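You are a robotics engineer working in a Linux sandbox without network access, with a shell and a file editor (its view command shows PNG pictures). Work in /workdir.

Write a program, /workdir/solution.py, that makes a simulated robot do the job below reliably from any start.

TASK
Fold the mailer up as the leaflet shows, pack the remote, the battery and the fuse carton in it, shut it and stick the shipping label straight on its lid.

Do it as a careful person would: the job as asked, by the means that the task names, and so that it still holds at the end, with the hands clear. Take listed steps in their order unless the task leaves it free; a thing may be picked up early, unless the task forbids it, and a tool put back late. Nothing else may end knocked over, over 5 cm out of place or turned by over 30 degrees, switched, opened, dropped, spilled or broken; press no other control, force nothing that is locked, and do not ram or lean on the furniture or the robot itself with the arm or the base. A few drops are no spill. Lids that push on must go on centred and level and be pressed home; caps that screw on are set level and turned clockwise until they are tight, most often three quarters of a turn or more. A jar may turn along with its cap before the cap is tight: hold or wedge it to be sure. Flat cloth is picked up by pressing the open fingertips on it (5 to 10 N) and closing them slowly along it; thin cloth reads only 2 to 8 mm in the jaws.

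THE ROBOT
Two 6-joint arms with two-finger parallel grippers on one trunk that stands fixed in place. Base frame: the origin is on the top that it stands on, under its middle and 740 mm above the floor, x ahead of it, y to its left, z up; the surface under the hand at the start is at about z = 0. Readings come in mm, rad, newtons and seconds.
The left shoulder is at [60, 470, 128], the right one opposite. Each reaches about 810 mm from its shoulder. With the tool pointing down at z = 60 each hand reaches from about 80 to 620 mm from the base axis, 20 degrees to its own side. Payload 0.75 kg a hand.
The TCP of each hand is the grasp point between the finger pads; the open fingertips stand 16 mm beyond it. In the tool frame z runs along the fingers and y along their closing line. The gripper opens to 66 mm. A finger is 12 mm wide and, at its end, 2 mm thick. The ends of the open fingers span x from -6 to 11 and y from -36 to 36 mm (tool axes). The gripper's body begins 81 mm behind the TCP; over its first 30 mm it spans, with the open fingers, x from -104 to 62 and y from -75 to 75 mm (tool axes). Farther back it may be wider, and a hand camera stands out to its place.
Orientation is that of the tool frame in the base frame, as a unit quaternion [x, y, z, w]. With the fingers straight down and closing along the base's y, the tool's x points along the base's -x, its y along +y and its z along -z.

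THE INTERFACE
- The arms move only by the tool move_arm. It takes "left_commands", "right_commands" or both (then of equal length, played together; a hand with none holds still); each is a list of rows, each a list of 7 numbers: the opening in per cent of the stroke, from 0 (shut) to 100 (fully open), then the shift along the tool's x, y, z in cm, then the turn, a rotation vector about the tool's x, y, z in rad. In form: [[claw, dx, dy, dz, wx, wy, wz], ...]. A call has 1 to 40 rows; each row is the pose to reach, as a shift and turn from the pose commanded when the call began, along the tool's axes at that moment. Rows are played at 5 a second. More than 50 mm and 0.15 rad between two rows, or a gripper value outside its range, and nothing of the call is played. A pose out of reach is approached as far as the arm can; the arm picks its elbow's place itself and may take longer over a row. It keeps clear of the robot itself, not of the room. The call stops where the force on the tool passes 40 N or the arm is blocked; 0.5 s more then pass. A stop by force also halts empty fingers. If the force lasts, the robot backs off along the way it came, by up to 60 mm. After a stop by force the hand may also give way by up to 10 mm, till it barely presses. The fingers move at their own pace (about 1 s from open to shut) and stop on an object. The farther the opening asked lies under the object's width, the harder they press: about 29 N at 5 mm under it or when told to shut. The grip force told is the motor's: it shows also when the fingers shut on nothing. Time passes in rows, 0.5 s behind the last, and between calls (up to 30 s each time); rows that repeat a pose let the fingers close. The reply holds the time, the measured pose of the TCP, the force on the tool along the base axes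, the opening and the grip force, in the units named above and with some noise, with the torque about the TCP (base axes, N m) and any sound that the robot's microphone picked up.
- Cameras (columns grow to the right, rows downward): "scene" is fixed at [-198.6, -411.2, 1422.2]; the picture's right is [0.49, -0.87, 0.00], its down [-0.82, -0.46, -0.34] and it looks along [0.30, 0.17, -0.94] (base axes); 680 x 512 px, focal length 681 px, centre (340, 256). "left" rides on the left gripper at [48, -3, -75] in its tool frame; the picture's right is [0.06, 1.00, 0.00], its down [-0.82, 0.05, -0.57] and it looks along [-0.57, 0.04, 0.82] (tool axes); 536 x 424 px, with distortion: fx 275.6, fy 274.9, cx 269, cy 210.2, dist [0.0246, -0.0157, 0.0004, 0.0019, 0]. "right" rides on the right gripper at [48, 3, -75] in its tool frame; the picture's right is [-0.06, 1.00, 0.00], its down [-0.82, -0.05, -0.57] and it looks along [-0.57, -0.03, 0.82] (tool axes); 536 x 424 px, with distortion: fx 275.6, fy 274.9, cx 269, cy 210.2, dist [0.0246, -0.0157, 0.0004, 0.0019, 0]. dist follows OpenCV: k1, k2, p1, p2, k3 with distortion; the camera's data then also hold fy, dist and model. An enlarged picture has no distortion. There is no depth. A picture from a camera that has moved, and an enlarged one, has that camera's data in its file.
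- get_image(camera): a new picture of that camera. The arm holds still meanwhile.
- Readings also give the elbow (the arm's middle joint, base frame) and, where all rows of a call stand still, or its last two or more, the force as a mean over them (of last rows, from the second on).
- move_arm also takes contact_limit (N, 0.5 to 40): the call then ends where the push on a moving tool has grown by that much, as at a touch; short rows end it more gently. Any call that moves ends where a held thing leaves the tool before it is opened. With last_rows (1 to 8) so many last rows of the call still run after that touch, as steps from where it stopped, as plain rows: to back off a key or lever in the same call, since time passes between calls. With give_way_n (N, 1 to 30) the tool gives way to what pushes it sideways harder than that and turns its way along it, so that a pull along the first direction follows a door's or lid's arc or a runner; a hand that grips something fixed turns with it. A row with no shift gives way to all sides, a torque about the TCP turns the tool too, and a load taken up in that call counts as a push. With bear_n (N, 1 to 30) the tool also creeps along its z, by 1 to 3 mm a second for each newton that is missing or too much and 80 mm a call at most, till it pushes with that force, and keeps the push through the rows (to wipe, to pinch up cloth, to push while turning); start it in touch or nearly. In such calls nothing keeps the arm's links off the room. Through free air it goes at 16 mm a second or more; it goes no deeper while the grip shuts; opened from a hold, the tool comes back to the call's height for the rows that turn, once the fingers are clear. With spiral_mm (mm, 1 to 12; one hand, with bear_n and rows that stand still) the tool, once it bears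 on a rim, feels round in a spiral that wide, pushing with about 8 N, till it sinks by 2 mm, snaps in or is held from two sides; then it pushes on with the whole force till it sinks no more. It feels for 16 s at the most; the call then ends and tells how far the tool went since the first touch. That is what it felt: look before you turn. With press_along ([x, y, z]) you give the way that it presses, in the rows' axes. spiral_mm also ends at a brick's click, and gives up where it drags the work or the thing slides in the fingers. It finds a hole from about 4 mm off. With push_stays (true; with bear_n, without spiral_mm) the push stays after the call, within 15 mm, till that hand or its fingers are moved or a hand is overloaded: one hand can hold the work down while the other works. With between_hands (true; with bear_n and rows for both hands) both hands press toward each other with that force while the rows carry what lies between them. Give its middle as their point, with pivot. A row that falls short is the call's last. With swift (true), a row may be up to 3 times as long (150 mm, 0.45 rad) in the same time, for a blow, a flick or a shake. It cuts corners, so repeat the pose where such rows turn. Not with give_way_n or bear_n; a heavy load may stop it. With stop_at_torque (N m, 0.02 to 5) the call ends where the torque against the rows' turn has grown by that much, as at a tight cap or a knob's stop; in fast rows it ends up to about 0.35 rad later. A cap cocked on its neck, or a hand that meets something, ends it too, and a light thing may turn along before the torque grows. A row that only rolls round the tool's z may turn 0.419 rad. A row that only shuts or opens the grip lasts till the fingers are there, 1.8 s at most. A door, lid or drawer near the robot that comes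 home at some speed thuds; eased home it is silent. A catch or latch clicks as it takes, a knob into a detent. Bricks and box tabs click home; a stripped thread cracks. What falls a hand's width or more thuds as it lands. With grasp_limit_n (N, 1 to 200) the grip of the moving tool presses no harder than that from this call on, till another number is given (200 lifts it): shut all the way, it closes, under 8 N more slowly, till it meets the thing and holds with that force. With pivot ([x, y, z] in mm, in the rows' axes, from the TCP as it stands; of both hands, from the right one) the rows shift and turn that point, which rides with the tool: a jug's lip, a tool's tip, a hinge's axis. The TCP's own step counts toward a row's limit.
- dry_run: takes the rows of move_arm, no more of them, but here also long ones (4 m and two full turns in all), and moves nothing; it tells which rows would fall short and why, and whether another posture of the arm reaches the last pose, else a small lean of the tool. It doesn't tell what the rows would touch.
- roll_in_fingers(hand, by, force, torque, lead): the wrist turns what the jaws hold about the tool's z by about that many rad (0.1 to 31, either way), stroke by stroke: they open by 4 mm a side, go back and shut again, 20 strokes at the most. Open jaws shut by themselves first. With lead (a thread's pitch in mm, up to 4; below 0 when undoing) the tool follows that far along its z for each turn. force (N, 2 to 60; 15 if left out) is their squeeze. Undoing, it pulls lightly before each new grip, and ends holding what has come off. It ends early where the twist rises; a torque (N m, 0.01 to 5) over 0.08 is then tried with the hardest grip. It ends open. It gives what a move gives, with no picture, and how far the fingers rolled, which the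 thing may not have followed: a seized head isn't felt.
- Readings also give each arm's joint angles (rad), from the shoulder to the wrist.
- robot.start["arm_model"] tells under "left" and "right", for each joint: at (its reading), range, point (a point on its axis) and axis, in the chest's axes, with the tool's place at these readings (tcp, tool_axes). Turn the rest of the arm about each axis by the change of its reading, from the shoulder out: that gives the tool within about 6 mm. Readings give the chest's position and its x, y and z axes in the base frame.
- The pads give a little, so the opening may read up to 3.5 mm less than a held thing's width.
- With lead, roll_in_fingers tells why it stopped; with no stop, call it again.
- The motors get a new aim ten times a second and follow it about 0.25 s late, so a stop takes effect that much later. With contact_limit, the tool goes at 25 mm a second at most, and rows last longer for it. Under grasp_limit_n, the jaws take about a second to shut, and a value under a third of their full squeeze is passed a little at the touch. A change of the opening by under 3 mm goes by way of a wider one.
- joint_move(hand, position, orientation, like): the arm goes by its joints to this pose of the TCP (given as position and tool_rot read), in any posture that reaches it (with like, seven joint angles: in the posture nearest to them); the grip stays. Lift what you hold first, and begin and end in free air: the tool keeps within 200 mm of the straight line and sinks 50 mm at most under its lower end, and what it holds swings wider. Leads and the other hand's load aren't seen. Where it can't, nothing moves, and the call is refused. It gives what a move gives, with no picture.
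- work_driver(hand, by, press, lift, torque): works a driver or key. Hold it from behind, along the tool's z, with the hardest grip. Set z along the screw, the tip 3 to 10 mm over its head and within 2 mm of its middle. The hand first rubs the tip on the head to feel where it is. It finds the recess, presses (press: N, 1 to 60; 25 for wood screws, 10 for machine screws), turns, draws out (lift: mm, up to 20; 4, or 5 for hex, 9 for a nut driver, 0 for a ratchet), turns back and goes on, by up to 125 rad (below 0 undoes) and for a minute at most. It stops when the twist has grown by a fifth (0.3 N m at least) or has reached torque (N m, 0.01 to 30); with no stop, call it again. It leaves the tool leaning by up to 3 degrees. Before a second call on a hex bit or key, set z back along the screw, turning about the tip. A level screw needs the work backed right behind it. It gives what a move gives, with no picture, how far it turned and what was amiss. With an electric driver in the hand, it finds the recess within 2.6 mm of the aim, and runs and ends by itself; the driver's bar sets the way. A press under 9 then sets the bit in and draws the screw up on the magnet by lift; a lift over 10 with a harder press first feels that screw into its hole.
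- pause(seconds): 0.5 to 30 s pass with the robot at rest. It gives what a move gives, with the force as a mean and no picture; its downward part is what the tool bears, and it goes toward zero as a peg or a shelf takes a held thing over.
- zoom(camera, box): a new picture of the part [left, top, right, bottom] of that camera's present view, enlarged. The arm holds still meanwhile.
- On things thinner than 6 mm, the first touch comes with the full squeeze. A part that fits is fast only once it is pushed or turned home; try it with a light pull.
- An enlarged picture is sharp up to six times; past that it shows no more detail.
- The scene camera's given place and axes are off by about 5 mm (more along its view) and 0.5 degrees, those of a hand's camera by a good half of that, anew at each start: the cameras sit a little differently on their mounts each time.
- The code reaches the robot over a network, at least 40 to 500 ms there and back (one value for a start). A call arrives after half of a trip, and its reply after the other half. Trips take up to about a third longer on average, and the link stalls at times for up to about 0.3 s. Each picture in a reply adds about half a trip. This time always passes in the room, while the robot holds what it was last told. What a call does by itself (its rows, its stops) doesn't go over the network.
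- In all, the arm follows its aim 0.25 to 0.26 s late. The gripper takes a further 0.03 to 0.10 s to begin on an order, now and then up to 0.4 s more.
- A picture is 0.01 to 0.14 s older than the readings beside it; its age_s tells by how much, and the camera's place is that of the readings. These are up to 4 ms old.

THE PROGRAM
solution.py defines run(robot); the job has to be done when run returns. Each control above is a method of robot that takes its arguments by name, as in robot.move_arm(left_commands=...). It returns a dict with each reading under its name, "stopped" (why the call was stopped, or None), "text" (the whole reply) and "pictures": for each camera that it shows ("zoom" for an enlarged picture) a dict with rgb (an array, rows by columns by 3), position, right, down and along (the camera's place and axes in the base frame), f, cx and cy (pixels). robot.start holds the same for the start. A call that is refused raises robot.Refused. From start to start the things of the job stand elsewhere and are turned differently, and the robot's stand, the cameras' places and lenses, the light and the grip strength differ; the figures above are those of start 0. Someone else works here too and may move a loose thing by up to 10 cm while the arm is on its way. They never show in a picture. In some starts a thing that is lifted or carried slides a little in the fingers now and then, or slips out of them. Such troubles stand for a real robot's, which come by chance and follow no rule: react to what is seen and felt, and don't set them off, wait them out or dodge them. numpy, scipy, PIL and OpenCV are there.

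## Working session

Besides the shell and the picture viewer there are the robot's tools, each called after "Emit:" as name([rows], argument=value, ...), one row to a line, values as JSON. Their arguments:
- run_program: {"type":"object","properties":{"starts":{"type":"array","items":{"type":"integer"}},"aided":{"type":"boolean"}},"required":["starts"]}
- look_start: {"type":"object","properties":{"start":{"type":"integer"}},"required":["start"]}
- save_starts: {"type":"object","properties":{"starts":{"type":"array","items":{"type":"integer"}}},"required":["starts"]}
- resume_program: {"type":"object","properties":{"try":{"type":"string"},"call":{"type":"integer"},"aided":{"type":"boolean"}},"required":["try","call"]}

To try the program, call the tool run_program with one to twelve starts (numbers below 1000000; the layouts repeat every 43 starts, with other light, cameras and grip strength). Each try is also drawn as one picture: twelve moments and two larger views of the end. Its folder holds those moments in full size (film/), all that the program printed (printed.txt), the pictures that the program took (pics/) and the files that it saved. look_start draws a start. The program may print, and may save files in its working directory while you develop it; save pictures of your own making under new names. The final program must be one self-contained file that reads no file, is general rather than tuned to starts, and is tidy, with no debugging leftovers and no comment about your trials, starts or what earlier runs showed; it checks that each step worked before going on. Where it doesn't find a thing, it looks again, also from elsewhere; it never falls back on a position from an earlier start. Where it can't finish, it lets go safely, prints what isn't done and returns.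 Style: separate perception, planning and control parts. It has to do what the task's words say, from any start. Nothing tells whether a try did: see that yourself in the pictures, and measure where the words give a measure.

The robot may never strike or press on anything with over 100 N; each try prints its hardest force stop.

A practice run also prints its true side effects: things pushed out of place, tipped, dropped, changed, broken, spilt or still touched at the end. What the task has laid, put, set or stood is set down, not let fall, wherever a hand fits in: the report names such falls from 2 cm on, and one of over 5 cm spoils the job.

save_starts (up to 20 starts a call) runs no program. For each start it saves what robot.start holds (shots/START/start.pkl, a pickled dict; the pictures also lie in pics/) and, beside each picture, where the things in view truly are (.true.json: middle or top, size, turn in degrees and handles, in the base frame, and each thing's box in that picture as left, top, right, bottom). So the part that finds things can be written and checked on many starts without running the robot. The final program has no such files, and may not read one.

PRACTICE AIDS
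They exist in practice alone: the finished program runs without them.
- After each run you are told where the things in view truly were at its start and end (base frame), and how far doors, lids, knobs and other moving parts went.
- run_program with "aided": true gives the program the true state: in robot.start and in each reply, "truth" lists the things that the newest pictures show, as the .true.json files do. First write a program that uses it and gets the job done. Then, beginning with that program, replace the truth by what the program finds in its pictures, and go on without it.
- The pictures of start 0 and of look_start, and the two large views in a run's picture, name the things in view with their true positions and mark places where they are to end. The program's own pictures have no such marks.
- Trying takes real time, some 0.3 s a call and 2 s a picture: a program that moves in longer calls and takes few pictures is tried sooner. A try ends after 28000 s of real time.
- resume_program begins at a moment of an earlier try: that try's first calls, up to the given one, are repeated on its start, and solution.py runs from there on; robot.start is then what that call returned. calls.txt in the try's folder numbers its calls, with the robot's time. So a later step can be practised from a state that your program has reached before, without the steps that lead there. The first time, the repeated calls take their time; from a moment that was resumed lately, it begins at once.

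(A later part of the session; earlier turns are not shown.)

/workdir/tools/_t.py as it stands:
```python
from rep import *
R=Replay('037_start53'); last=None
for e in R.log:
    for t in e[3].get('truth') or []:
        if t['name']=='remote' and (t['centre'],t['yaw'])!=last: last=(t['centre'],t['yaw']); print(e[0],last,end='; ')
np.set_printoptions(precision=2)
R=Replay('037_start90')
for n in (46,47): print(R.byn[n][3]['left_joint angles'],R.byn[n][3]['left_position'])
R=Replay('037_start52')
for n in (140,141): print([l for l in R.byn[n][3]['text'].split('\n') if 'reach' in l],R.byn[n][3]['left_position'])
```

```bash
cd /workdir; cat src/25_mailer.py src/36_handling.py; cat exp/dev2.py; cat mk.sh
```

```text
# ---- The mailer as it folds: its die line, hinged at the creases, is matched to the pictures
CREASES = list(PANELS)[1:]
FOLD_RANGE = {'front': (-4, 110), 'back': (-4, 110), 'lid': (-30, 110)}
SLIDES = np.eye(3, 3 + len(CREASES)) * vec(1, 1, 0.4)[:, None]
SURE = 0.04


class Sheet:
    """The die line's corners and edges, for a state: the pose (x, y, degrees) followed by the creases' angles."""
    MIDDLE = 350

    def __init__(self):
        outlines = [np.array([(u, v, CARD / 2) for u, v in panel[3]]) for panel in PANELS.values()]
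        rims = [along_edges(outline, 7, 4) for outline in outlines]
        self.corners, self.splits = np.concatenate(outlines), np.cumsum([len(outline) for outline in outlines])[:-1]
        self.points, self.directions = (np.concatenate(part) for part in zip(*rims))
        self.corner_panel = np.repeat(np.arange(len(PANELS)), [len(outline) for outline in outlines])
        self.panel = np.repeat(np.arange(len(PANELS)), [len(points) for points, _ in rims])
        self.outward = np.cross(self.directions, UP)
        self.chart = np.full((2 * self.MIDDLE + 1,) * 2, -1, 'i2')
        for i, outline in enumerate(outlines):
            cv2.fillPoly(self.chart, [(outline[:, :2] + self.MIDDLE).round().astype('i4')], i)
        self.parents = np.array([-2] + [list(PANELS).index(PANELS[name][0]) for name in CREASES])
        beside = self.panel_at(self.points + 1.4 * self.outward)
        self.hinge = np.where(self.parents[self.panel] == beside, self.panel, beside * (beside > 0) * (self.parents[beside] == self.panel))

    def panel_at(self, flat):
        cells = np.clip(flat[..., :2] + self.MIDDLE + 0.5, 0, 2 * self.MIDDLE).astype(int)
        return self.chart[cells[..., 1], cells[..., 0]]

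    def frames(self, state):
        frames = [on_table(state[0], state[1], state[2] * DEG)]
        for name, parent, angle in zip(CREASES, self.parents[1:], state[3:]):
            frames.append(frames[parent] @ crease(name, angle))
        return np.array([f.R for f in frames]), np.array([f.p for f in frames])

    @staticmethod
    def placed(frames, flat, panel):
        return np.einsum('nij,nj->ni', frames[0][panel], flat) + frames[1][panel]

    def edges(self, view, state, frames):
        """The edge points that a view should show, as they lie flat, and their numbers."""
        R, p = frames
        eyes = np.einsum('ki,kij->kj', view.frame.p - p, R)
        to_eye = eyes[self.panel] - self.points
        flat = self.points - np.outer(np.sign(to_eye[:, 2] * (to_eye * self.outward).sum(1)), UP * CARD / 2)
        some = np.flatnonzero((self.hinge == 0) | (np.abs(state[2 + self.hinge]) > 25))
        points = self.placed(frames, flat[some], self.panel[some])
        rays = (points - view.frame.p) @ R
        share = (CARD / 2 - eyes[:, 2:]) / (rays[..., 2] + 1e-9)
        crossed = self.panel_at(eyes[:, None] + rays * share[..., None]) == np.arange(len(R))[:, None]
        some = some[~(crossed & (share > 0) & (share < 0.98)).any(0)]
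        return flat[some], some


SHEET = Sheet()


class Evidence:
    """What one view says for or against a state of the mailer."""
    WAYS = 8

    def __init__(self, view):
        self.view = view
        self.votes = (np.where(view.card, 1, -1) * view.free).astype('f4')
        table = cv2.findNonZero(cv2.erode(view.table.astype('u1'), np.ones((15, 15))))
        self.over_table = table is not None and cv2.fillConvexPoly(0 * view.free, cv2.convexHull(table), 1) > 0
        layers = np.log(view.rgb[..., 0] + 15), 2.5 * view.hue
        gx, gy = (np.array([cv2.Sobel(layer, -1, *order, scale=1 / 8) for layer in layers]) for order in ((1, 0), (0, 1)))
        self.edginess = []
        for angle in np.arange(self.WAYS) * np.pi / self.WAYS:
            across, along = (np.abs(gy * np.cos(a) - gx * np.sin(a)) for a in (angle, angle + np.pi / 2))
            strength = np.clip((across - along).max(0) / 0.03 - 0.3, 0, 1).astype('f4')
            self.edginess.append(np.pad((cv2.GaussianBlur(cv2.dilate(strength, np.ones((3, 3))), (0, 0), 1) - 0.45) * view.free, 1))
        self.edginess = np.array(self.edginess)

    def covered(self, frames):
        covered = np.zeros(self.votes.shape, 'u1')
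        at = np.clip(self.view.project(SHEET.placed(frames, SHEET.corners, SHEET.corner_panel)), -3000, 3000)
        for polygon in np.split((at * 16).astype('i4'), SHEET.splits):
            cv2.fillPoly(covered, [polygon], 1, shift=4)
        return covered

    def overlap(self, frames):
        covered = self.covered(frames)
        return cv2.mean(self.votes, covered)[0] * cv2.countNonZero(covered)

    def mismatch(self, frames):
        covered = self.covered(frames)
        wrong = np.where(covered, self.view.table & (self.votes < 0), self.over_table & (self.votes > 0))
        return (cv2.erode(wrong.astype('u1'), np.ones((3, 3))).sum() + 50) / ((covered * self.votes > 0).sum() + 50)

    def edge_match(self, state, frames):
        flat, some = SHEET.edges(self.view, state, frames)
        at, ahead = (self.view.project(SHEET.placed(frames, flat + step * SHEET.directions[some], SHEET.panel[some])) for step in (0, 7))
        run = (ahead - at) @ (1, 1j)
        ways = np.round(np.angle(run) / np.pi * self.WAYS).astype(int) % self.WAYS
        x, y = np.clip(at + 1.5, 0, vec(*self.edginess.shape[:0:-1]) - 1).astype(int).T
        _, cell, crowd = np.unique((x // 6 * 200 + y // 6) * self.WAYS + ways, return_inverse=True, return_counts=True)
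        return (self.edginess[ways, y, x] * np.minimum(np.abs(run), 7 / crowd[cell])).sum()

    def snapped(self, state, frames, reach):
        """Edge points as they lie flat, their panels, where an edge shows near each, its normal and its weight."""
        flat, some = SHEET.edges(self.view, state, frames)
        panel, turned = SHEET.panel[some], (frames[0], 0 * frames[1])
        at, normal = edge_normals(self.view, SHEET.placed(frames, flat, panel),
                                  *(SHEET.placed(turned, v[some], panel) for v in (SHEET.directions, SHEET.outward)))
        offsets = np.arange(-reach - 1.5, reach + 1.6, 0.5)
        levels = np.array([self.view.sample(layer, at[:, None] + offsets[None, :, None] * normal[:, None])
                           for layer in (self.view.rgb[..., 0], 2 * self.view.redness)])
        steps = np.nan_to_num(np.abs(levels[..., 4:] - levels[..., :-4]).sum(0) / (levels[0].mean(1)[:, None] + 15))
        strength, offset = peaks(steps * (1 - 0.3 * (offsets[2:-2] / reach) ** 2), offsets[2:-2])
        found = (strength > 0.08) & (np.abs(offset) < reach)
        weight = np.minimum(strength / 0.3, 1) * np.where(SHEET.hinge[some], 0.5, 1)
        return [part[found] for part in (flat, panel, at + offset[:, None] * normal, normal, weight)]


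def state_of(mailer):
    return vec(*mailer.frame.p[:2], mailer.frame.yaw / DEG, *(mailer.angles[name] for name in CREASES))


class MailerFit:
    """Finds the state that the views show, leaning to what was expected or to what was before."""

    def __init__(self, views, expected, before):
        self.evidence, self.expected, self.before = [Evidence(view) for view in views], state_of(expected), state_of(before)

    def score(self, state, edges=True):
        frames = SHEET.frames(state)
        surprise = np.minimum(np.abs(state - self.expected), np.abs(state - self.before) + 10)[3:]
        return sum(e.overlap(frames) / 8 + (edges and e.edge_match(state, frames)) for e in self.evidence) - 8 * np.log1p(surprise / 8).sum()

    def climb(self, state, moves, sizes, edges=True):
        best = self.score(state, edges)
        for size in sizes:
            for move in (size * s * move for move in moves for s in (1, -1)):
                while (score := self.score(state + move, edges)) > best:
                    best, state = score, state + move
        return state

    def scan(self, state, names, grid):
        tried = np.tile(state, (len(grid) + 1, 1))
        tried[1:, [3 + CREASES.index(name) for name in names]] = np.reshape(grid, (len(grid), -1))
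        moves = [self.move({name: 1}) for name in names]
        found = self.climb(max(tried[1:], key=self.score), moves, (4, 2))
        return max(found, self.climb(state, moves, [2]), key=self.score)

    @staticmethod
    def move(angles):
        return vec(0, 0, 0, *(angles.get(name, 0) for name in CREASES))

    def refine(self, state, reaches):
        for reach in reaches:
            pairs = [(e.view, *e.snapped(state, SHEET.frames(state), reach)) for e in self.evidence]

            def misfit(x):
                frames = SHEET.frames(x)
                return np.concatenate([((view.project(SHEET.placed(frames, flat, panel)) - seen) * normal).sum(1) * weight
                                       for view, flat, panel, seen, normal, weight in pairs] + [(x - state) * 0.25])

            state = least_squares(misfit, state, loss='cauchy', f_scale=reach / 4, max_nfev=4).x
        return state

    def sweep(self, state):
        """Tries each crease through its whole range."""
        for name in CREASES:
            if name == 'lid' and state[3 + CREASES.index(name)] > 20:
                state = self.scan(state, ('lid', 'tuck'), list(product(range(0, 101, 10), range(0, 121, 20))))
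            if name[0] == 'outer':
                grid = [(outer, 0.4 * curl, 0.6 * curl) for outer, curl in product(range(0, 91, 10), range(0, 181, 30))]
                state = self.scan(state, [(part, name[1]) for part in ('outer', 'rim', 'inner')], grid)
            elif name[0] != 'rim':
                state = self.scan(state, [name], np.arange(*FOLD_RANGE.get(name, (-32, 130)), 8))
        return state

    def doubt(self, state):
        """The share of the mailer's picture that the state gets wrong."""
        return max(e.mismatch(SHEET.frames(state)) for e in self.evidence)

    def settle(self, state):
        for _ in range(4):
            start = self.climb(state, SLIDES, (16, 8, 8, 4, 4, 2), False)
            state = self.refine(self.climb(self.sweep(start), SLIDES, (8, 4, 2, 1)), (6, 4, 3))
            if np.abs(state - start)[:3].max() < 4 and np.abs(state - start).max() < 25:
                break
        return state

    def solve(self):
        found = []
        for start in [self.expected] + [self.before + shift @ SLIDES[:2] for shift in ((0, 0), (0, 45), (0, -45))]:
            found.append(self.settle(start))
            if self.doubt(found[-1]) < SURE:
                break
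        return max(found, key=self.score)


def fit_mailer(views, expected, before):
    """The mailer as the views show it, and the share of its picture that this leaves unexplained."""
    fit = MailerFit(views, expected, before)
    x, y, yaw, *angles = state = fit.solve()
    return expected.changed(on_table(x, y, yaw * DEG), zip(CREASES, angles)), fit.doubt(state)


# ---- Looking round, and handling the items and the label
SURVEY = [way((250, -150, 260), (5, 0), -90, STROKE), way((165, 0, 165), (25, -20), -35, STROKE), HOME,
          way((160, 40, 160), (15, 15), 35, STROKE), way((270, 70, 270), (5, 0), 90, STROKE)]
CLOSE_SURVEY = [way((150, -30, 100), (20, -25), -35, STROKE), way((135, 40, 90), (3, -6), -6, STROKE),
                way((160, 130, 120), (15, 28), 35, STROKE), way((190, 20, 100), (31, 5), 0, STROKE), HOME]
WIDE_SURVEY = [way((u, v, 280), camera=camera, opening=STROKE) for u, v, camera in ((420, 60, -90), (200, -120, 45))]
PACKING_PLACES = {'remote': 0, 'battery': -54, 'fuse carton': 55}


def near_shoulder(hand, goal, height):
    """A way on the line from the shoulder to the goal, close enough in for the arm to swing round freely."""
    out = (goal.frame.p - SHOULDER[hand])[:2]
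    return Way(Frame((*(SHOULDER[hand][:2] + unit(out) * np.clip(np.linalg.norm(out), 270, 330)), height), goal.frame.R), goal.opening)


def with_mailer(room, mailer):
    points = mailer.frame(mailer.points())
    for name, low, high in (('walls', 12, 80), ('lid', 80, 260)):
        some = points[(points[:, 2] > low) & (points[:, 2] <= high)]
        if len(some):
            room = room.adding(name, map_discs(some, 6), some[:, 2].max())
    return room


def item_grip(lean=10):
    return way((0, 0, 6), (0, -lean), 90, STROKE)


def best_item_grip(room, name, item):
    """The hand for an item, the item's frame turned to suit that hand, and the hand's lean."""
    def merit(option):
        hand, frame, lean = option
        ways = {hand: [item_grip(lean).but(up).placed(frame) for up in (0, 60)]}
        near = np.linalg.norm(item.p - SHOULDER[hand])
        return min(room.without(*ITEMS).slack(ways)[0], 8) + min(reach_slack(ways)[0], 60) / 30 - lean / 3 - near / 100

    return max(product(HANDS, (item, item @ on_table(0, 0, np.pi)), (10, 19)), key=merit)


def best_viewpoint(room, hand, point, height, camera):
    """A way from which the hand's camera sees the point clear of the fingers, turned as nearly as can be as asked."""
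    def viewpoint(bearing, lean):
        R = hand_axes(unit((SHOULDER[hand] - point)[:2]) * lean, bearing)
        return Way(Frame(point + R @ (0.1 * height + 12, 0, -height), R), STROKE)

    def merit(option):
        return min(room.slack({hand: [viewpoint(*option)]})[0], AMPLE) - abs(option[0] - camera) / 30 - option[1] / 10

    return viewpoint(*max(product(camera + np.arange(-180, 180, 30), (0, 15, 30)), key=merit))


def parking_place(room, name, hand, item, lean, wanted):
    """A frame for an item that is clear of the points where room is wanted, and can be got to in a straight line."""
    here = pose_of(item)
    poses = here + corners(np.arange(-300, 301, 20), np.arange(-300, 301, 20), np.arange(-60, 61, 30) * DEG)
    others, outline = room.without(name), along_edges(rectangle(ITEMS[name]), 20)[0]
    ways = {hand: [item_grip(lean)]}
    clear = Room().adding('wanted', map_discs(wanted, 12), 100).gaps(carried(outline, poses)).min(1)
    slack = [others.slack(ways, poses, outline), clear - 20]
    slack += [others.slack({hand: [item_grip(lean).but(40)]}, here + (poses - here) * share, outline + UP * 40) + 10
              for share in (0.25, 0.5, 0.75)]
    score = np.minimum(np.min(slack, 0), 20) - np.linalg.norm((poses - here) * (1, 1, 40), axis=1) / 25
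    return on_table(*poses[score.argmax()])


def packing_ways(name, hand, lean):
    """The way into the box and the place to let go. The small items go in tilted, so the fingers clear the walls."""
    u, width = PACKING_PLACES[name], ITEMS[name][0]
    tilt = -np.sign(u) * 16 * DEG
    put = item_grip(lean).but(opening=width - 5).placed(Frame((u, 4, 3.5 + abs(np.sin(tilt)) * width / 2), rot_y(tilt)))
    beside = way((200, -60, 125), (5, -12), 90, put.opening).on_side_of(hand)
    return [beside] + [Way(Frame(p, put.frame.R), put.opening) for p in ((u / 2, -50, 112), (u * 0.6, 0, 104))] + [put.but(22)], put


LABEL_GRIPS = {(bend, s * skew, camera) for (bend, skew), s, camera in product(((60, 0), (55, 25), (45, 45), (35, 65)), (1, -1), (0, 180))}
< truncated lines 279-287 >
...the label's frame: to its free end, under it to bend it up and pinch it, and off the feeder."""
    lip = Frame((0, FEEDER_LIP, 0))
    pinch = lip @ Frame(R=rot_x(-bend * DEG)) @ lip.inverse() @ label_pinch(skew) @ way((0, 0, 0), (0, -90), camera).frame

    def lower_tip(y, z, opening):
        return Way(pinch.shifted(vec(0, y, z) + rot_x(-bend * DEG) @ UP * opening / 2), opening)

    return ([lower_tip(-30, z, 60) for z in (60, -20)],
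            [lower_tip(*spot) for spot in ((-10, -18, 60), (-8, -11, 50), (-4, -4, 40))]
            + [lower_tip(0, 0, opening) for opening in (30, 22, 14, 7, 0, 0)],
            [lower_tip(10, 21, 0), lower_tip(35, 76, 0)])


def stick_label(plan, target, skew, camera):
    """Holds the lid down, lets the label's far end touch, lays it back, draws the finger out and wipes it down."""
    pinch, s = target @ label_pinch(skew), SIDE[plan.hand]
    free = label_pinch(skew).local(rectangle(LABEL))[:, 1].max()
    pin = way((68, target.p[1], target.p[2] - 1), (42, 7), -90)

    def lower_tip(v, z, opening=0):
        return way((0, v, z), (0, -42), camera, opening, BACKWARD).placed(pinch).on_side_of(plan.hand)

    def wipe(u, v, up=0):
        return way(target((u, v, up - 2)) * (s, 1, 1), (20, 0), push=-UP * 6 * (not up))

    plan.go([lower_tip(20, free + 45)], [way((200, 0, 150), (25, 5), -90), pin.but(30)])
    plan.hold(pin, 14)
    plan.go([lower_tip(0.3 * free, 0.75 * free + 10)], learn=0.4)
    plan.go([lower_tip(0.32 * free, 0.75 * free), lower_tip(0.22 * free, 0.43 * free), lower_tip(7, 6)], speed=40)
    plan.go([lower_tip(7, 6, opening) for opening in (8, 16, 24)] + [lower_tip(-34, 9, 24), lower_tip(-44, 36, 24)], speed=40)
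    plan.go([wipe(0, 30, 60)], by_joints=True)
    plan.go([wipe(0, 30, 12)], learn=0.3)
    strokes = [(0, 30), (0, -35), (12, -35), (12, 35), (23, 35), (23, -35), (-12, -35), (-12, 35), (-23, 35), (-23, -35)]
    plan.go([wipe(*spot) for spot in strokes], speed=60)
    plan.leave([wipe(-23, -35, 40)], [pin, pin.but(30), way((200, 0, 150), (25, 5), -90)])


def hands_apart(plan):
    """About the least gap between the hands at the ends of a plan's moves."""
    now, gaps = {hand: HOME.on_side_of(hand) for hand in HANDS}, []
    for ways, _ in plan.moves:
        now.update({hand: some[-1] for hand, some in ways.items()})
        gaps.append(np.linalg.norm(now['left'].points()[:, None] - now['right'].points(), axis=-1).min())
    return min(gaps)


def label_place(mailer):
    """The label's frame on the shut lid, in the mailer's frame."""
    return Frame(panel_frame('lid', mailer.angles)((15, 187, 0)))


def label_plan(mailer, hand, grip, turns):
    plan = Plan(hand)
    stick_label(plan, label_place(mailer) @ on_table(0, 0, turns * np.pi), *grip[1:])
    return plan


def label_options(room, label, mailer):
    """Ways to take the label and stick it on, as (merit, hand, grip, half turns on the lid), the best first."""
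    options, around = [], with_mailer(room, mailer)
    for hand, grip in product(HANDS, LABEL_GRIPS):
        near, pinch, off = ([w.placed(label) for w in ways] for ways in peel_label(*grip))
        slack = min(around.without('feeder').slack({hand: near + pinch[-1:] + off})[0],
                    around.gaps(np.concatenate([w.frame(GRIPPER_WIRE) for w in near + pinch])).min() - 8)
        for turns in (0, 1) if slack > -40 else ():
            plan = label_plan(mailer, hand, grip, turns)
            least = min(slack, room.slack(plan.ways(), pose_of(mailer.frame)[None])[0], hands_apart(plan) - 15, AMPLE)
            options.append((least - abs(grip[1]) / 8 - 2 * turns, hand, grip, turns))
    return sorted(options, reverse=True)


def last_steps(room, mailer, items, label):
    """As coming_steps, for all that follows the folding: shutting, labelling and packing."""
    shut = mailer.changed(on_table(*BEST_STATION), {'back': 90, 'lid': 90, 'tuck': 90})
    ways = [label_plan(shut, *option[1:]).ways() for option in label_options(room, label, shut)[:1]]
    for name, item in items.items():
        hand, _, lean = best_item_grip(room, name, item)
        ways.append({hand: packing_ways(name, hand, lean)[0]})
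    steps = list(coming_steps(mailer))
    return steps[:1] + [([some], mailer.points()) for some in ways] + steps[1:]




# ---------------- development only ----------------
import pickle, os, sys, time, types, traceback
np.set_printoptions(precision=1, suppress=True, linewidth=200)
TRUE_NAMES = {'front': 'front wall', 'back': 'back wall', 'lid': 'lid', 'tuck': 'tuck flap'}
for _s, _w in ((1, 'right'), (-1, 'left')):
    for _k, _n in (('outer', 'outer wall'), ('rim', 'wall top'), ('inner', 'inner wall'), ('back ear', 'back ear'), ('front ear', 'front ear'), ('wing', 'lid wing')):
        TRUE_NAMES[_k, _s] = f'{_w} {_n}'
def short(n): return n[0].upper() if isinstance(n, str) else ''.join(w[0] for w in n[0].split()) + ('R' if n[1] > 0 else 'L')
def fmt(A, lim=2.5): return ' '.join(f'{short(n)}{a:.0f}' for n, a in A.items() if abs(a) > lim)
def fpose(F): return f'({F.p[0]:.0f},{F.p[1]:.0f},{F.yaw / DEG:.1f})'
def start_no(): return int(re.search(r'start(\d+)', os.getcwd())[1])
def true_angles(T):
    A = {}
    if 'mailer' in T and T['mailer']['tilt'] < 2:
        R = rot_z(T['mailer']['yaw'] * DEG)
        for n, child, sign in (('front', 'front ear', -1), ('back', 'back ear', 1), ('lid', 'wing', 1)):
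            for s in (1, -1):
                t = T.get('mailer ' + TRUE_NAMES[child, s])
                if t: a = np.array(t['axis']) @ R * -s * sign; A[n] = np.arctan2(a[2], a[1] * sign) / DEG; A[n] += 360 * (A[n] < -90)
        if 'mailer back wall' in T: A['back'] = T['mailer back wall']['now']
        if 'lid' in A:
            if 'back' in A: A['lid'] -= A['back']
            elif 'mailer lid' in T: A['back'] = A['lid'] - T['mailer lid']['now']
            else: del A['lid']
    return {**A, **{n: T['mailer ' + w]['now'] for n, w in TRUE_NAMES.items() if 'mailer ' + w in T}}
def chain_known(n, A): n = PANELS[n][0]; return n == 'floor' or (n in A and chain_known(n, A))
def true_pose(T, A):
    P, Q = [], []
    for n, w in TRUE_NAMES.items():
        if 'mailer ' + w in T and chain_known(n, A):
            u, v = PANELS[n][1]
            if not isinstance(n, str): v = {'back ear': 95, 'front ear': -95, 'wing': 186}.get(n[0], 0)
            P.append(panel_frame(n, A)((u, v, 1.5))[:2]); Q.append(T['mailer ' + w]['pivot'][:2])
    if 'mailer' in T:
        t = T['mailer']; F = on_table(*t['centre'][:2], t['yaw'] * DEG)
        for u in (-60, 60): P.append((u, 0)); Q.append(F((u, 0, 0))[:2])
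    if len(P) < 2: return None
    P, Q = np.array(P) @ (1, 1j), np.array(Q) @ (1, 1j)
    a = np.angle(((Q - Q.mean()) * (P - P.mean()).conj()).sum()); c = Q.mean() - P.mean() * np.exp(1j * a)
    return on_table(c.real, c.imag, a)
class Spy:
    def __init__(s, robot):
        s._r, s.start, s.Refused, s.n, s.log, s.t = robot, robot.start, robot.Refused, 0, [], 0
        s.T, s.fresh, s.G = {}, {}, None; s.keep('start', {}, robot.start)
    def keep(s, name, k, r):
        new = {t['name']: t for t in r.get('truth') or []}
        if name == 'move_arm': s.fresh = {}
        s.T.update(new); s.fresh.update(new); s.t = r.get('time_s', s.t); s.last = r if 'left_force' in r else s.last
        pics = {c: {a: b for a, b in p.items() if a != 'rgb'} for c, p in r['pictures'].items()} if name in ('start', 'get_image', 'zoom') else {}
        s.log.append((s.n, name, k if name != 'move_arm' else None, {**{a: r[a] for a in r if a != 'pictures'}, 'pictures': pics}))
    def __getattr__(s, name):
        def f(**k):
            r = getattr(s._r, name)(**k); s.n += 1; s.keep(name, k, r)
            if name in ('move_arm', 'pause'):
                extra = [l[:150] for l in r['text'].split('\n') if l and not l.startswith(('left_', 'right_', 'chest', 'time_s', 'left joints', 'right joints', 'stops so far'))]
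                if extra: say('   >>', s.n, extra)
            return r
        return f
def say(*a):
    print(*a, file=OUT, flush=True); print(*a, file=MOVES, flush=True)
def caller():
    f = sys._getframe(2)
    while f.f_code.co_name in ('hold', 'leave', 'swing'): f = f.f_back
    return f'{f.f_code.co_name}:{f.f_lineno}'
TAGS, DATA = {}, []
_go, _move, _perform, _look, _real_fit = Plan.go, Rig.move, Rig.perform, Rig.look, fit_mailer
def go(p, *a, **k): _go(p, *a, **k); TAGS[id(p.moves[-1][1])] = (p.moves[-1], caller())
def move(rig, ways, *a, tag=None, **k):
    tag = tag or caller()
    try: _move(rig, ways, *a, **k)
    finally:
        M = JOB.mailer.frame if JOB.mailer else Frame(); o = f'#{SPY.n} {SPY.t:.0f}s {tag}'
        for h in ways:
            arm = rig[h]; o += f' {h[0]}{M.local(arm.frame.p).round().astype(int)} e{(M.R.T @ (arm.frame.p - arm.aim.frame.p))} F{(M.R.T @ SPY.last[h + "_force"]).round().astype(int)} w{arm.width:.0f}'
        t = SPY.fresh.get('mailer')
        print(re.sub(r'\[ ', '[', re.sub(' +', ' ', o)), '|', f"{t['centre']} {t['yaw']:.0f} t{t['tilt']}".replace('.0', '') if t else '', fmt(true_angles(SPY.fresh)), file=MOVES, flush=True)
def perform(rig, moves, frame=Frame()):
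    for ways, how in moves:
        rig.move({h: [w.placed(frame) for w in some] for h, some in ways.items()}, tag=TAGS.get(id(how), (0, 'slide'))[1], **how)
def look(rig, hand):
    v = _look(rig, hand); v.n = SPY.n
    DATA.append(('view', SPY.n, hand, v.frame, v.q, rig[hand].mount, rig[hand].width, caller())); return v
Plan.go, Rig.move, Rig.perform, Rig.look = go, move, perform, look
def full_truth(guess):
    A = true_angles(SPY.fresh); F = true_pose(SPY.fresh, A)
    return guess.changed(SPY.G @ F, A) if F and SPY.G else None
def fit_mailer(views, expected, before):
    t = time.process_time(); got, doubt = _real_fit(views, expected, before); true = full_truth(got)
    DATA.append(('mailer', [v.n for v in views], *(m and m.changed() for m in (expected, before, true, got)), set(true_angles(SPY.fresh))))
    o = f'  #{SPY.n} {SPY.t:.0f}s {fpose(got.frame)} d{fpose(expected.frame.inverse() @ got.frame)} ' + fmt({n: a for n, a in got.angles.items() if max(abs(a - before.angles[n]), abs(a - expected.angles[n])) > 2.5}, -1)
    if true:
        D, bad = true.frame.inverse() @ got.frame, fmt({n: a - true.angles[n] for n, a in got.angles.items() if n[0] not in ('rim', 'inner') or abs(a - true.angles[n]) > 9}, 4.5)
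        if bad or np.linalg.norm(D.p) > 2 or abs(D.yaw) > 0.015: o += f' ERR{fpose(D)} ' + bad
    say(o + f' doubt{doubt:.2f}' * int(doubt > 0.025)); return got, doubt
def off_truth(name, F):
    t = SPY.T.get('shipping label' if name == 'label' else name)
    if F is None: return 'NONE'
    if not t or not SPY.G: return fpose(F)
    D = (SPY.G @ on_table(*t['centre'][:2], t['yaw'] * DEG)).inverse() @ F
    return 'err' + fpose(on_table(*D.p[:2], D.yaw if name == 'label' else wrap(2 * D.yaw) / 2))
def wrap_call(owner, name, after=None, before=None):
    f = getattr(owner, name) if owner else globals()[name]
    def g(*a, **k):
        if before: before(*a)
        r = f(*a, **k)
        if after: after(r, *a)
        return r
    setattr(owner, name, g) if owner else globals().__setitem__(name, g)
def gauge(r, job, views):
    F = true_pose(SPY.fresh, dict.fromkeys(PANELS, 0))
    if F: SPY.G = job.mailer.frame @ F.inverse()
    say('calib', len(job.rounds[-1]), '/', len(views), fpose(job.mailer.frame), 'gauge', F and fpose(F.inverse() @ job.mailer.frame))
def checkpoint(tag):
    robot, JOB.rig.robot = JOB.rig.robot, None
    os.makedirs('ck', exist_ok=True); d = {k: v for k, v in JOB.__dict__.items() if not callable(v) or k == 'label'}; d['rig'] = {k: v for k, v in JOB.rig.__dict__.items() if k != 'scene'}
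    if not os.path.exists('ck/fixed.pkl'):
        sc = View.__new__(View); sc.__dict__.update({k: v for k, v in JOB.rig.scene.__dict__.items() if k in ('focal', 'centre', 'dist', 'frame', 'free')})
        pickle.dump((JOB.fixed, sc), open('ck/fixed.pkl', 'wb'))
    del d['fixed']; pickle.dump((d, SPY.G, SPY.T), open(f'ck/{SPY.n}.pkl', 'wb')); JOB.rig.robot = robot
    say(f'@{SPY.n} {tag}')
def in_box():
    F = true_pose(SPY.T, {})
    return ' '.join(f"{k[:3]}{F.local(t['centre']).round()} {wrap(t['yaw'] * DEG - F.yaw) / DEG:.0f} t{t.get('tilt')}" for k, t in SPY.T.items() if k in (*ITEMS, 'shipping label')).replace('.', '') if F else ''
wrap_call(Job, 'calibrate', gauge)
wrap_call(Job, 'survey', lambda r, j: say('survey', *(n[:3] + ' ' + off_truth(n, F) for n, F in {**j.items, 'label': j.label}.items())))
wrap_call(Job, 'do_step', before=lambda j, step: checkpoint(step.__name__))
wrap_call(Job, 'slide_to', before=lambda j, goal: say('  slide to', goal * (1, 1, 1 / DEG)))
wrap_call(Job, 'count', before=lambda j, *w: w[-1] in HANDS and say('  by', w[-1], f'slack {j.best_plan(pose_of(j.mailer.frame))[0]:.0f}'))
for _n in ('set_up', 'pack', 'stick'): wrap_call(Job, _n, (lambda r, j: say('  ', in_box())) if _n != 'set_up' else None, lambda j, n=_n: checkpoint(n))
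wrap_call(None, 'find_thing', lambda r, v, n: say(f'  #{SPY.n} saw', n, off_truth(n, r)))
wrap_call(None, 'parking_place', lambda r, room, n, *a: say('  park', n, fpose(r)))
wrap_call(None, 'label_options', lambda r, *a: say('  label', r and (round(r[0][0]), r[0][1:])))
_run, _Job = run, Job
def limited(count): return lambda j, *w, most=None: count(j, *w, most=min(most or MOST, 3 * MOST + 2))
MOST = 2
def run(robot):
    global SPY, JOB, OUT, MOVES, Job, VARIANT
    mod = sys.modules['sol'] = types.ModuleType('sol')
    for n, c in list(globals().items()):
        if isinstance(c, type) and c.__module__ in (Spy.__module__, 'sol') and c is not Spy: c.__module__ = 'sol'; setattr(mod, c.__name__, c)
    SPY, OUT, MOVES, t0, VARIANT = Spy(robot), open('out.txt', 'w'), open('moves.txt', 'w'), time.time(), start_no()
    if RESUME:
        d, SPY.G, SPY.T = pickle.load(open(f'/workdir/runs/{RESUME[0]}/ck/{RESUME[1]}.pkl', 'rb')); SPY.n = RESUME[1]
        JOB, rig = _Job.__new__(_Job), Rig.__new__(Rig); rig.__dict__.update(d['rig']); JOB.__dict__.update(d); JOB.rig, rig.robot = rig, SPY
        JOB.fixed, rig.scene = pickle.load(open(f'/workdir/runs/{RESUME[0]}/ck/fixed.pkl', 'rb')); JOB.tries.clear()
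    else: JOB = _Job(SPY)
    for n in ('survey', 'set_up', 'fold', 'pack', 'shut', 'stick'):
        if n not in STAGES: setattr(JOB, n, lambda: None)
    Job = lambda robot: JOB
    _Job.count = limited(_Job.count)
    try: _run(SPY)
    except Exception: say(*[f'{f.name}:{f.lineno}' for f in traceback.extract_tb(sys.exc_info()[2])[-5:]], repr(sys.exc_info()[1])[:200]); print('CRASH')
    finally:
        Job = _Job
        say(f'END {SPY.t:.0f}s real {time.time() - t0:.0f}s', fmt(true_angles(SPY.T)))
        pickle.dump((SPY.log, DATA, SPY.G), open('log.pkl', 'wb')); print('\n' * 1990)
RESUME, STAGES = None, 'survey set_up fold pack shut stick'
#!/bin/bash
cd /workdir; cat src/*.py "$@" > solution.py; python3 -m py_compile solution.py; date
```

```bash
cd /workdir; cat tools/mv.sh; grep -n "roll_side" runs/037_start52/moves.txt | cut -c1-260 | sed -n 8,60p
```

```text
#!/bin/bash
# mv.sh run_start from to [parts regex]
awk -v a=$2 -v b=$3 '/^#/{n=substr($1,2)+0; if(n>=a&&n<=b)print}' /workdir/runs/$1/moves.txt | python3 -c "
import sys,re
for l in sys.stdin:
    a,b=l.split('|'); a=re.sub(r'-?\d+\.\d*',lambda m:str(round(float(m[0]))),a); a=re.sub(r' \d+s \w*:',' :',a).replace(' ]',']')
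    print(a.strip(),'|',*re.findall(r'\[.*\] \S+',b.replace(',','')),*re.findall(r'\b(?:${4:-[a-zA-Z]+})-?\d+',b))"
146:#162 375s roll_side:1219 l[-78 -2 67] e[-2.1 0.5 -1.4] F[-5 -1 4] w56 r[49 -6 3] e[-0.7 -1.3 0.1] F[-5 2 24] w0 | [274, 89, 2] -76 t0 F84 B79 beR79 feR83 oL85 rL78 iL15 beL95 feL89
147:#163 377s roll_side:1220 r[70 -7 84] e[0. 1.3 -6.1] F[0 1 -3] w0 | [274, 89, 2] -76 t0 F84 B79 beR79 feR83 oL86 rL78 iL15 beL96 feL89 wL11
151:#167 384s roll_side:1223 r[95 -21 93] e[-1.4 -1.8 -4.4] F[0 1 -4] w26 | [275, 89, 2] -74 t0 F88 B79 beR79 feR84 oL86 rL78 iL14 beL95 feL89 wL11
155:#171 390s roll_side:1225 l[-80 -2 42] e[0.9 0.9 0.6] F[-3 0 2] w36 | [276, 84, 2] -75 t0 F86 B83 beR92 feR83 oL89 rL88 iL55 beL89 feL89
156:#172 392s roll_side:1226 l[-92 -1 36] e[2.3 0.8 1.7] F[9 2 1] w15 | [274, 88, 2] -76 t0 F86 B83 beR90 feR82 oL89 rL78 iL93 beL89 feL89
157:#173 393s roll_side:1227 l[-93 -1 37] e[2.4 0.7 1.8] F[10 3 0] w14 | [274, 89, 2] -76 t0 F86 B84 beR89 feR82 oL89 rL76 iL95 beL89 feL90
158:#174 394s roll_side:1228 l[-93 -1 36] e[2.1 0.6 1.3] F[5 2 16] w14 | [274, 89, 2] -76 t0 F86 B83 beR89 feR82 oL89 rL76 iL96 beL89 feL90
159:#175 397s roll_side:1229 l[-96 -2 33] e[-1.2 -0.2 -1.7] F[-7 0 17] w13 | [274, 87, 2] -76 t0 F86 B84 beR90 feR83 oL90 rL72 iL108 beL90 feL90
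160:#176 398s roll_side:1230 l[-95 -3 35] e[-0.2 -0.6 0. ] F[6 1 -2] w16 | [275, 88, 5] -76 t2 beR91 feR84 oL90 rL77 iL103 beL90 feL90
161:#177 400s roll_side:1231 l[-95 -2 35] e[-0.3 0.1 0.5] F[5 1 0] w45 | [275, 88, 5] -76 t2 beR91 feR84 oL90 rL77 iL103 beL90 feL90
162:#178 407s roll_side:1234 l[-230 15 251] e[0.3 -0.3 0.5] F[-1 -2 -2] w66 r[228 14 252] e[-2. -1.5 2.4] F[4 -7 -5] w66 | [275, 89, 2] -76 t0 F86 B84 T-5 beR80 feR83 oL90 rL77 iL103 beL90 wL11
185:@201 roll_side
187:#202 463s roll_side:1212 r[189 -21 128] e[-0.6 -1.2 -2. ] F[-1 0 3] w34 l[-50 -4 100] e[0.4 0.7 -0.1] F[-5 -3 -1] w0 | [271, 36, 2] -95 t0 F89 B83 oL90 rL78 iL101 beL90 feL90 wL11
188:#203 464s roll_side:1213 l[-51 -5 15] e[-0.9 0.1 0.6] F[1 1 2] w0 | [271, 36, 2] -95 t0 F89 B83 oL90 rL78 iL101 beL90 feL90
189:#204 466s roll_side:1213 l[-51 -5 3] e[-0.9 -0.2 0.1] F[2 2 17] w0 | [271, 36, 2] -95 t0 F89 B83 oL90 rL78 iL101 beL90 feL90
190:#205 468s roll_side:1217 r[226 1 52] e[-0.4 1.6 0.5] F[-1 0 3] w66 | [271, 36, 2] -95 t0 F89 B83 oR25 oL90 rL78 iL101 beL90 feL90
191:#206 474s roll_side:1218 r[83 -4 85] e[0.3 -0.7 -5.5] F[-8 2 1] w66 l[-51 -5 3] e[-0.9 -0.2 0. ] F[-1 1 20] w0 | [271, 36, 2] -95 t0 F89 B83 oR81 rR77 iR9 feR89 oL90 rL78 iL101 beL90 feL90
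192:#207 476s roll_side:1219 r[77 -3 65] e[0.8 -0.7 -3.4] F[7 -3 2] w57 l[-51 -5 3] e[-0.9 -0.3 0. ] F[2 1 20] w0 | [271, 36, 2] -95 t0 F89 B83 oR85 rR86 iR9 beR89 feR89 oL90 rL78 iL101 beL90 feL90
193:#208 479s roll_side:1220 l[-189 -21 131] e[0.6 -1. 0.6] F[4 3 1] w0 | [271, 36, 2] -95 t0 F89 B83 oR86 rR86 iR9 beR89 feR89 rL78
194:#209 481s roll_side:1225 r[79 -2 41] e[-1.6 0.2 -0.6] F[5 -2 2] w34 | [272, 39, 2] -96 t0 F89 B84 oR90 rR90 iR53 beR91 feR90 rL78 wL11
195:#210 482s roll_side:1226 r[93 -2 34] e[-1. -0.3 -0.2] F[-9 1 4] w16 | [272, 34, 2] -96 t0 F89 B84 oR89 rR78 iR92 beR89 feR90 rL78 wL11
196:#211 484s roll_side:1227 r[93 -3 34] e[-1.8 -0.6 -0.6] F[-7 2 2] w15 | [272, 34, 2] -96 t0 F89 B84 oR89 rR78 iR92 beR89 feR90 rL78 wL11
197:#212 485s roll_side:1228 r[93 -3 34] e[-1.6 -0.5 -0.9] F[-5 2 21] w15 | [272, 34, 2] -96 t0 F89 B84 oR89 rR78 iR92 beR89 feR90 rL78 wL11
199:#213 487s roll_side:1229 r[97 -4 30] e[1.8 -1.6 -5.4] F[9 -1 18] w13 | [274, 35, 2] -97 t0 F88 B84 oR90 rR80 iR101 beR90 feR90 rL78 wL11
200:#214 489s roll_side:1230 r[97 -4 29] e[1.8 -1.7 -6.1] F[-8 2 -1] w16 | [275, 34, 2] -96 t0 F88 B84 oR90 rR81 iR99 beR90 feR90 rL78 wL11
201:#215 491s roll_side:1231 r[96 -2 30] e[0.9 0.3 -5.1] F[-8 2 -1] w46 | [275, 34, 2] -96 t0 F88 B84 oR90 rR81 iR99 beR90 feR90 rL78 wL11
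202:#216 497s roll_side:1234 r[228 13 251] e[-2.3 -2.3 1.2] F[4 -3 -4] w66 l[-228 15 251] e[1.6 -0.4 1.1] F[-2 -4 -3] w66 | [275, 34, 2] -96 t0 B84 T-5 oR90 rR81 iR99 beR90 oL90 rL78 iL101 wL11
```

```bash
cd /workdir; tools/mv.sh 037_start55 140 172 'F|B|o[LR]|r[LR]|i[LR]|be[LR]|fe[LR]' | cut -c1-220; grep -n "roll_side" -A3 runs/037_start55/out.txt | cut -c1-220 | head -20
```

```text
#141 :1212 l[-190 -20 129] e[0 0 -1] F[-1 0 3] w34 r[50 -3 103] e[0 2 2] F[8 -4 -2] w0 | [318 56 2] -85 F85 B66 beR78 feR83 feL84
#142 :1213 r[49 -5 17] e[-1 0 2] F[-1 2 4] w0 | [318 56 2] -85 F85 B66 beR78 feR83 oL24 feL84
#143 :1213 r[50 -5 3] e[0 0 0] F[-8 5 22] w0 | [318 56 2] -85 F85 B66 beR78 feR83 oL24 feL84
#144 :1184 l[-103 32 46] e[0 0 -1] F[1 0 3] w34 | [318 56 2] -85 F85 B66 beR78 feR83 oL24 beL80 feL84
#145 :1185 l[-103 32 44] e[-1 -1 -2] F[1 -1 1] w4 | [318 56 2] -85 F85 B66 beR78 feR83 oL24 beL80 feL84
#146 :1186 l[-97 16 32] e[0 1 1] F[3 2 7] w3 | [318 56 2] -85 F85 B85 beR78 feR83 oL24 beL88 feL84
#147 :1216 l[-95 18 96] e[1 -1 -1] F[1 -1 -4] w26 | [318 56 2] -85 F85 B80 beR77 feR83 oL24 beL81 feL84
#148 :1217 l[-227 0 48] e[1 0 1] F[0 0 3] w66 | [318 56 2] -85 F85 B80 beR77 feR83 oL24 feL84
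#149 :1218 l[-82 -5 87] e[1 -2 -3] F[6 4 3] w66 r[50 -6 3] e[0 -1 0] F[-3 2 23] w0 | [318 56 2] -85 F84 B78 beR77 feR83 oL84 rL68 iL14 beL88 feL88
#150 :1219 l[-76 -3 67] e[0 0 -2] F[-5 -3 2] w56 r[50 -6 3] e[0 -1 0] F[-5 2 24] w0 | [318 56 2] -85 F84 B78 beR77 feR83 oL87 rL75 iL17 beL95 feL89
#151 :1220 r[69 -6 86] e[-1 2 -4] F[-1 0 -4] w0 | [318 56 2] -85 F84 B78 beR77 feR83 oL87 rL75 iL17 beL96 feL89
#152 :1184 r[103 -21 38] e[1 0 1] F[-1 1 3] w34 | [318 56 2] -85 F84 B78 beR77 feR83 oL87 rL75 iL17 beL95 feL89
#153 :1185 r[103 -20 37] e[0 1 0] F[0 -1 3] w3 | [316 50 2] -84 F83 B79 beR77 feR85 oL84 rL76 iL19 beL89 feL88
#154 :1186 r[97 -14 33] e[1 2 2] F[6 -3 6] w3 | [317 55 2] -83 F88 B79 beR77 feR86 oL87 rL76 iL17 beL96 feL89
#155 :1223 r[96 -19 94] e[0 0 -4] F[0 1 -4] w26 | [317 55 2] -83 F86 B79 beR77 feR83 oL87 rL76 iL17 beL95 feL89
#156 :1184 r[103 24 39] e[1 1 0] F[-2 0 3] w34 | [317 55 2] -83 F87 B79 beR77 feR83 oL87 rL76 iL17 beL95 feL89
#157 :1185 r[103 23 38] e[1 0 -1] F[-1 -2 4] w4 | [319 50 2] -84 F85 B79 beR85 feR83 oL83 rL77 iL19 beL88 feL89
#158 :1186 r[97 20 36] e[1 4 5] F[-1 3 12] w3 | [319 49 2] -84 F85 B82 beR93 feR83 oL83 rL81 iL17 beL88 feL88
#159 :1225 l[-80 -3 40] e[1 0 -1] F[-4 -3 2] w34 | [319 49 2] -84 F86 B82 beR93 feR83 oL88 rL77 iL70 beL89 feL89
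#160 :1226 l[-92 -4 33] e[2 -2 -2] F[9 4 1] w13 | [317 54 2] -85 F85 B82 beR90 feR82 oL90 rL72 iL101 beL90 feL90
#161 :1227 l[-93 -4 33] e[2 -2 -2] F[6 2 -1] w11 | [317 55 2] -85 F85 B82 beR89 feR82 oL90 rL70 iL106 beL90 feL90
#162 :1228 l[-94 -4 33] e[1 -2 -2] F[5 1 19] w10 | [317 55 2] -85 F85 B82 beR89 feR82 oL90 rL69 iL109 beL90 feL90
#163 :1229 l[-96 -4 31] e[-1 -2 -4] F[-10 -3 16] w13 | [317 55 2] -85 F85 B82 beR90 feR82 oL90 rL71 iL109 beL90 feL90
#164 :1230 l[-96 -3 32] e[-1 -1 -3] F[6 3 -1] w17 | [323 60 10] -89 F85 oR5 beR87 feR83 oL90 rL68 iL107 beL90 feL90
#165 :1231 l[-95 -2 34] e[0 0 -1] F[6 3 -1] w45 | [324 61 10] -90 F85 oR5 beR86 feR83 oL89 rL67 iL92 beL89 feL89
#166 :1234 l[-227 15 251] e[3 0 1] F[-1 -3 -2] w66 r[231 17 249] e[1 2 -1] F[3 -4 -4] w66 | [322 57 2] -89 F85 B78 beR78 oL51 rL45 iL63 beL81 feL84
#169 399s slide l[-40 -66 50] e[0 -3 -2] F[1 1 2] w40 | [322 57 2] -89 F85 B78 feR83 oL51 rL45 iL63 beL81 feL84
#170 400s slide l[-39 -61 52] e[1 0 1] F[-3 -3 0] w20 | [322 57 2] -89 F85 B78 feR83 oL51 rL45 iL63 beL81 feL84
#171 401s slide l[-39 -60 53] e[2 1 1] F[-4 -3 0] w2 | [322 57 2] -89 F88 B77 feR83 oL50 rL45 iL63 beL81 feL85
#172 404s slide l[-70 -128 52] e[-1 4 0] F[6 4 1] w2 | [258 94 2] -83 F88 B77 feR83 oL50 rL45 iL63 beL80 feL85
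28:@140 roll_side
29-  by left slack 2
30-  #168 388s (322,55,-89.3) d(0,4,-4.1) B78 oL50 rL44 iL63 beL75 feL69 ERR(0,0,0.0) beL-5 feL-15
31:@168 roll_side
32-  slide to [255.  90. -83.]
33-  #177 410s (257,92,-83.5) d(-1,3,-0.5) T-11 rL33 iL67 beL72 ERR(1,0,0.1) rL-12 beL-9
34-  by left slack 10
--
37:@197 roll_side
38-  by left slack 36
39-END 460s real 933s F85 B75 T-8 beR78 feR78 oL90 rL30 iL63 beL81 feL84 wL10
```

```bash
cd /workdir; cat tools/solid.py; cat tools/py.sh; cat tools/ed.py; cat tools/fitm.py; cat tools/dry.py | head -80
```

```text
from rep import *
_d=open('/workdir/tools/dry.py').read(); exec(_d[_d.index('class Solid'):_d.index('class Fake')])
TYP=BEST_STATION+corners((-40,30),(-80,80),np.array((-10,10))*DEG)
def pgap(w,A,n): return gapb(parts(w),[(panel_frame(n,A),PS[n])])
def slack(ws): return reach_slack({'right':ws},TYP).min()
#!/bin/bash
# runs stdin as python in tools/
cd /workdir/tools; cat > /workdir/tools/_t.py; python3 _t.py "$@"
def edit(path,*pairs):
    path='/workdir/'+path; s=open(path).read()
    for p in pairs:
        if len(p)==2:
            assert s.count(p[0])==1,(s.count(p[0]),p[0][:80]); s=s.replace(*p)
        else:
            a=s.index(p[0]); b=s.index(p[1],a) if p[1] else len(s); s=s[:a]+p[2]+s[b:]
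    open(path,'w').write(s)
"""fitm.py run [first last] [-p]: chain the mailer fit over a run's observations; -p draws /tmp/a.png"""
from rep import *
args=[a for a in sys.argv[1:] if a[0]!='-']; R=Replay(args[0]); lo,hi=map(int,args[1:3]) if len(args)>1 else (0,9999)
tiles=[]; prev=None
def draw(v,m):
    s=state_of(m); fr=SHEET.frames(s); flat,some=SHEET.edges(v,s,fr); at=v.project(SHEET.placed(fr,flat,SHEET.panel[some]))
    im=cv2.resize(np.clip(v.rgb*1.3,0,255).astype('u1'),None,fx=2,fy=2,interpolation=cv2.INTER_CUBIC)
    for (x,y),h in zip(at,SHEET.hinge[some]): cv2.circle(im,(int((2*x+.5)*16),int((2*y+.5)*16)),20,(0,255,255) if h else (255,0,255),-1,shift=4)
    return im[:800,230:850]
for e in R.data:
    if e[0]=='mailer' and lo<=e[1][0]<=hi:
        _,ns,exp,bef,true,got,fresh=e; views=[R.view(n) for n in ns]; t=time.process_time()
        m,doubt=fit_mailer(views,exp,bef); t=time.process_time()-t
        o=f'{ns[0]} {fpose(m.frame)} d{fpose(exp.frame.inverse()@m.frame)} {fmt(m.angles)}'
        F,A=true_mailer(R,ns[-1]); bad=True
        if F:
            D=F.inverse()@m.frame; bad=fmt({n:m.angles[n]-a for n,a in A.items() if n[0] not in('rim','inner') or abs(m.angles[n]-a)>25},3.5); o+=f' | ERR {D.p[0]:.1f} {D.p[1]:.1f} {D.yaw/DEG:.1f} '+bad
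            bad=bad or np.linalg.norm(D.p)>1.8 or abs(D.yaw)>.012
        if bad or doubt>.02 or '-q' not in sys.argv: print(o,f'[{t:.1f}s {doubt:.3f}]',flush=True)
        if '-p' in sys.argv: tiles+=[draw(v,m) for v in views]
if tiles: save('/tmp/a.png',tiles,2 if len(tiles)<3 else 4,1 if len(tiles)<3 else .75)
"""plays src on a perfect robot with true things; reports moves, clearances and joint limits.  dry.py [-v] starts"""
import sys,os,pickle,time,glob,json,traceback,numpy as np
V='-v' in sys.argv
src=''.join(open(f).read() for f in sorted(glob.glob('/workdir/src/*.py'))); exec(compile(src,'solution.py','exec')); LINES=src.splitlines()
np.set_printoptions(precision=0,suppress=True,linewidth=200)
def truth(n):
    T={}
    for f in sorted(glob.glob(f'/workdir/shots/{n}/pics/*.true.json')):
        d=json.load(open(f))
        for t in (d if isinstance(d,list) else d['things']): T[t['name']]=t
    return T
class Solid:
    def __init__(s,c,step=14): s.faces=np.unique(ConvexHull(c).equations.round(4),axis=0); s.points=wire(np.array(c,float),step)
    def gap(s,p): return (p@s.faces[:,:3].T+s.faces[:,3]).max(1).min()
GS=[Solid(g) for g in GRIPPER]; FS={s:Solid(FINGER*(1,s,1)) for s in(1,-1)}
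PS={n:Solid([(u,v,z) for u,v in p[3] for z in(0,CARD)],8) for n,p in PANELS.items()}
def parts(w): return [(w.frame,s) for s in GS]+[(w.frame@Frame((0,s*w.opening/2,0)),f) for s,f in FS.items()]
def gapb(A,B):
    g=[]
    for a,b in((A,B),(B,A)):
        p=np.concatenate([f(s.points) for f,s in a]); g+=[s.gap(f.local(p)) for f,s in b]
    return min(g)
class Fake:
    class Refused(Exception): pass
    def __init__(s,n): s.start=pickle.load(open(f'/workdir/shots/{n}/start.pkl','rb')); s.t=0; s.n=0
    def move_arm(s,**k):
        s.t+=len(k['left_commands'])/5+.8; s.n+=1; r=dict(s.start); r['stopped']=None; r['text']='time_s'
        for h in HANDS:
            a=job.rig[h]; F=forward(h,a.wanted); r[h+'_position']=F.p; r[h+'_tool_rot']=Rotation.from_matrix(F.R).as_quat(); r[h+'_width']=a.aim.opening+2
        return r
trace=[]; oc=Arm.command
def command(a,w): r=oc(a,w); trace.append((a.hand,w,a.wanted)); return r
Arm.command=command
om=Rig.move; moving=set()
def move(rig,ways,*a,**k):
    trace.clear(); om(rig,ways,*a,**k); o=''
    P={h:[(w,q) for hh,w,q in trace if hh==h] for h in HANDS}
    g=min([gapb(parts(a),parts(b)) for (a,_),(b,_) in list(zip(*P.values()))[::-2] if np.linalg.norm(a.frame.p-b.frame.p)<330]+[99])
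    if g<(15 if V else 6): o+=f' HANDS {g:.0f}'
    for h in ways:
        Q=np.array([q for _,q in P[h]])
        for j in range(6):
            if Q[:,j].min()<[-3,-1.75,.3,-3,.17,-3][j] or Q[:,j].max()>JOINT_HIGH[j]+.03: o+=f' {h[0]}q{j} {Q[:,j].min():.2f}..{Q[:,j].max():.2f}'
        if len(Q)>1 and np.abs(np.diff(Q,axis=0)).max()>.6: o+=f' {h[0]}jump {np.abs(np.diff(Q,axis=0)).max():.2f}'
        pts=np.concatenate([w.points() for w,_ in P[h]])
        for n in('tall','bases','feeder'):
            g=ROOM.only(n).gaps(pts).min()
            if g<4 and not(n=='feeder' and stage=='stick'): o+=f' {h[0]}:{n} {g:.0f}'
        m=job.mailer
        for n in PANELS:
            c=n; mv=False
            while c: mv|=c in moving; c=PANELS[c][0]
            fr=panel_frame(n,m.angles)
            if mv or np.allclose(fr.R,np.eye(3)) or (moving and not V): continue
            if PS[n].gap((m.frame@fr).local(pts))>25: continue
            g=min(gapb(parts(w),[(m.frame@fr,PS[n])]) for w,_ in P[h])
            if g<(3 if V else 0): o+=f' {h[0]}:{n} {g:.0f}'
    if o:
        f=[f for f in traceback.extract_stack() if f.filename=='solution.py'][-1]
        print('   !',WHERE[0] if f.name=='perform' else f.name+': '+LINES[f.lineno-1].strip()[:45],'->',o)
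Rig.move=move; WHERE=['']; TAG={}
og=Plan.go
def go(p,*a,**k):
    og(p,*a,**k); f=sys._getframe(1)
    while f.f_code.co_name in('hold','leave'): f=f.f_back
    TAG[id(p.moves[-1][0])]=(p,f.f_code.co_name+': '+LINES[f.f_lineno-1].strip()[:50])
Plan.go=go; op=Rig.perform
def perform(rig,moves,frame=Frame()):
    for mv in moves:
        p,WHERE[0]=TAG.get(id(mv[0]),(None,'slide')); moving.clear()
        moving.update(['x']+[k for k,v in p.result.items() if abs(v-job.mailer.angles[k])>20] if p else ['floor']); op(rig,[mv],frame)
    moving.clear(); LOG.append(WHERE[0].split(':')[0][:9]+(f'({p.hand[0]}{job.room.slack(p.ways(),pose_of(job.mailer.frame)[None])[0]:.0f})' if p else ''))
Rig.perform=perform
fit_mailer=lambda v,e,b:(e,0); Rig.look=lambda *a:None; Job.calibrate=lambda *a:None
def find_thing(v,n): return job.label if n=='label' else job.items[n]
def spy(name,fmt):
    f=globals()[name]
    def g(*a):
        t=time.time(); r=f(*a); LOG.append(fmt(r,*a)+(f'[{time.time()-t:.1f}s]' if V else '')); return r
    globals()[name]=g
```

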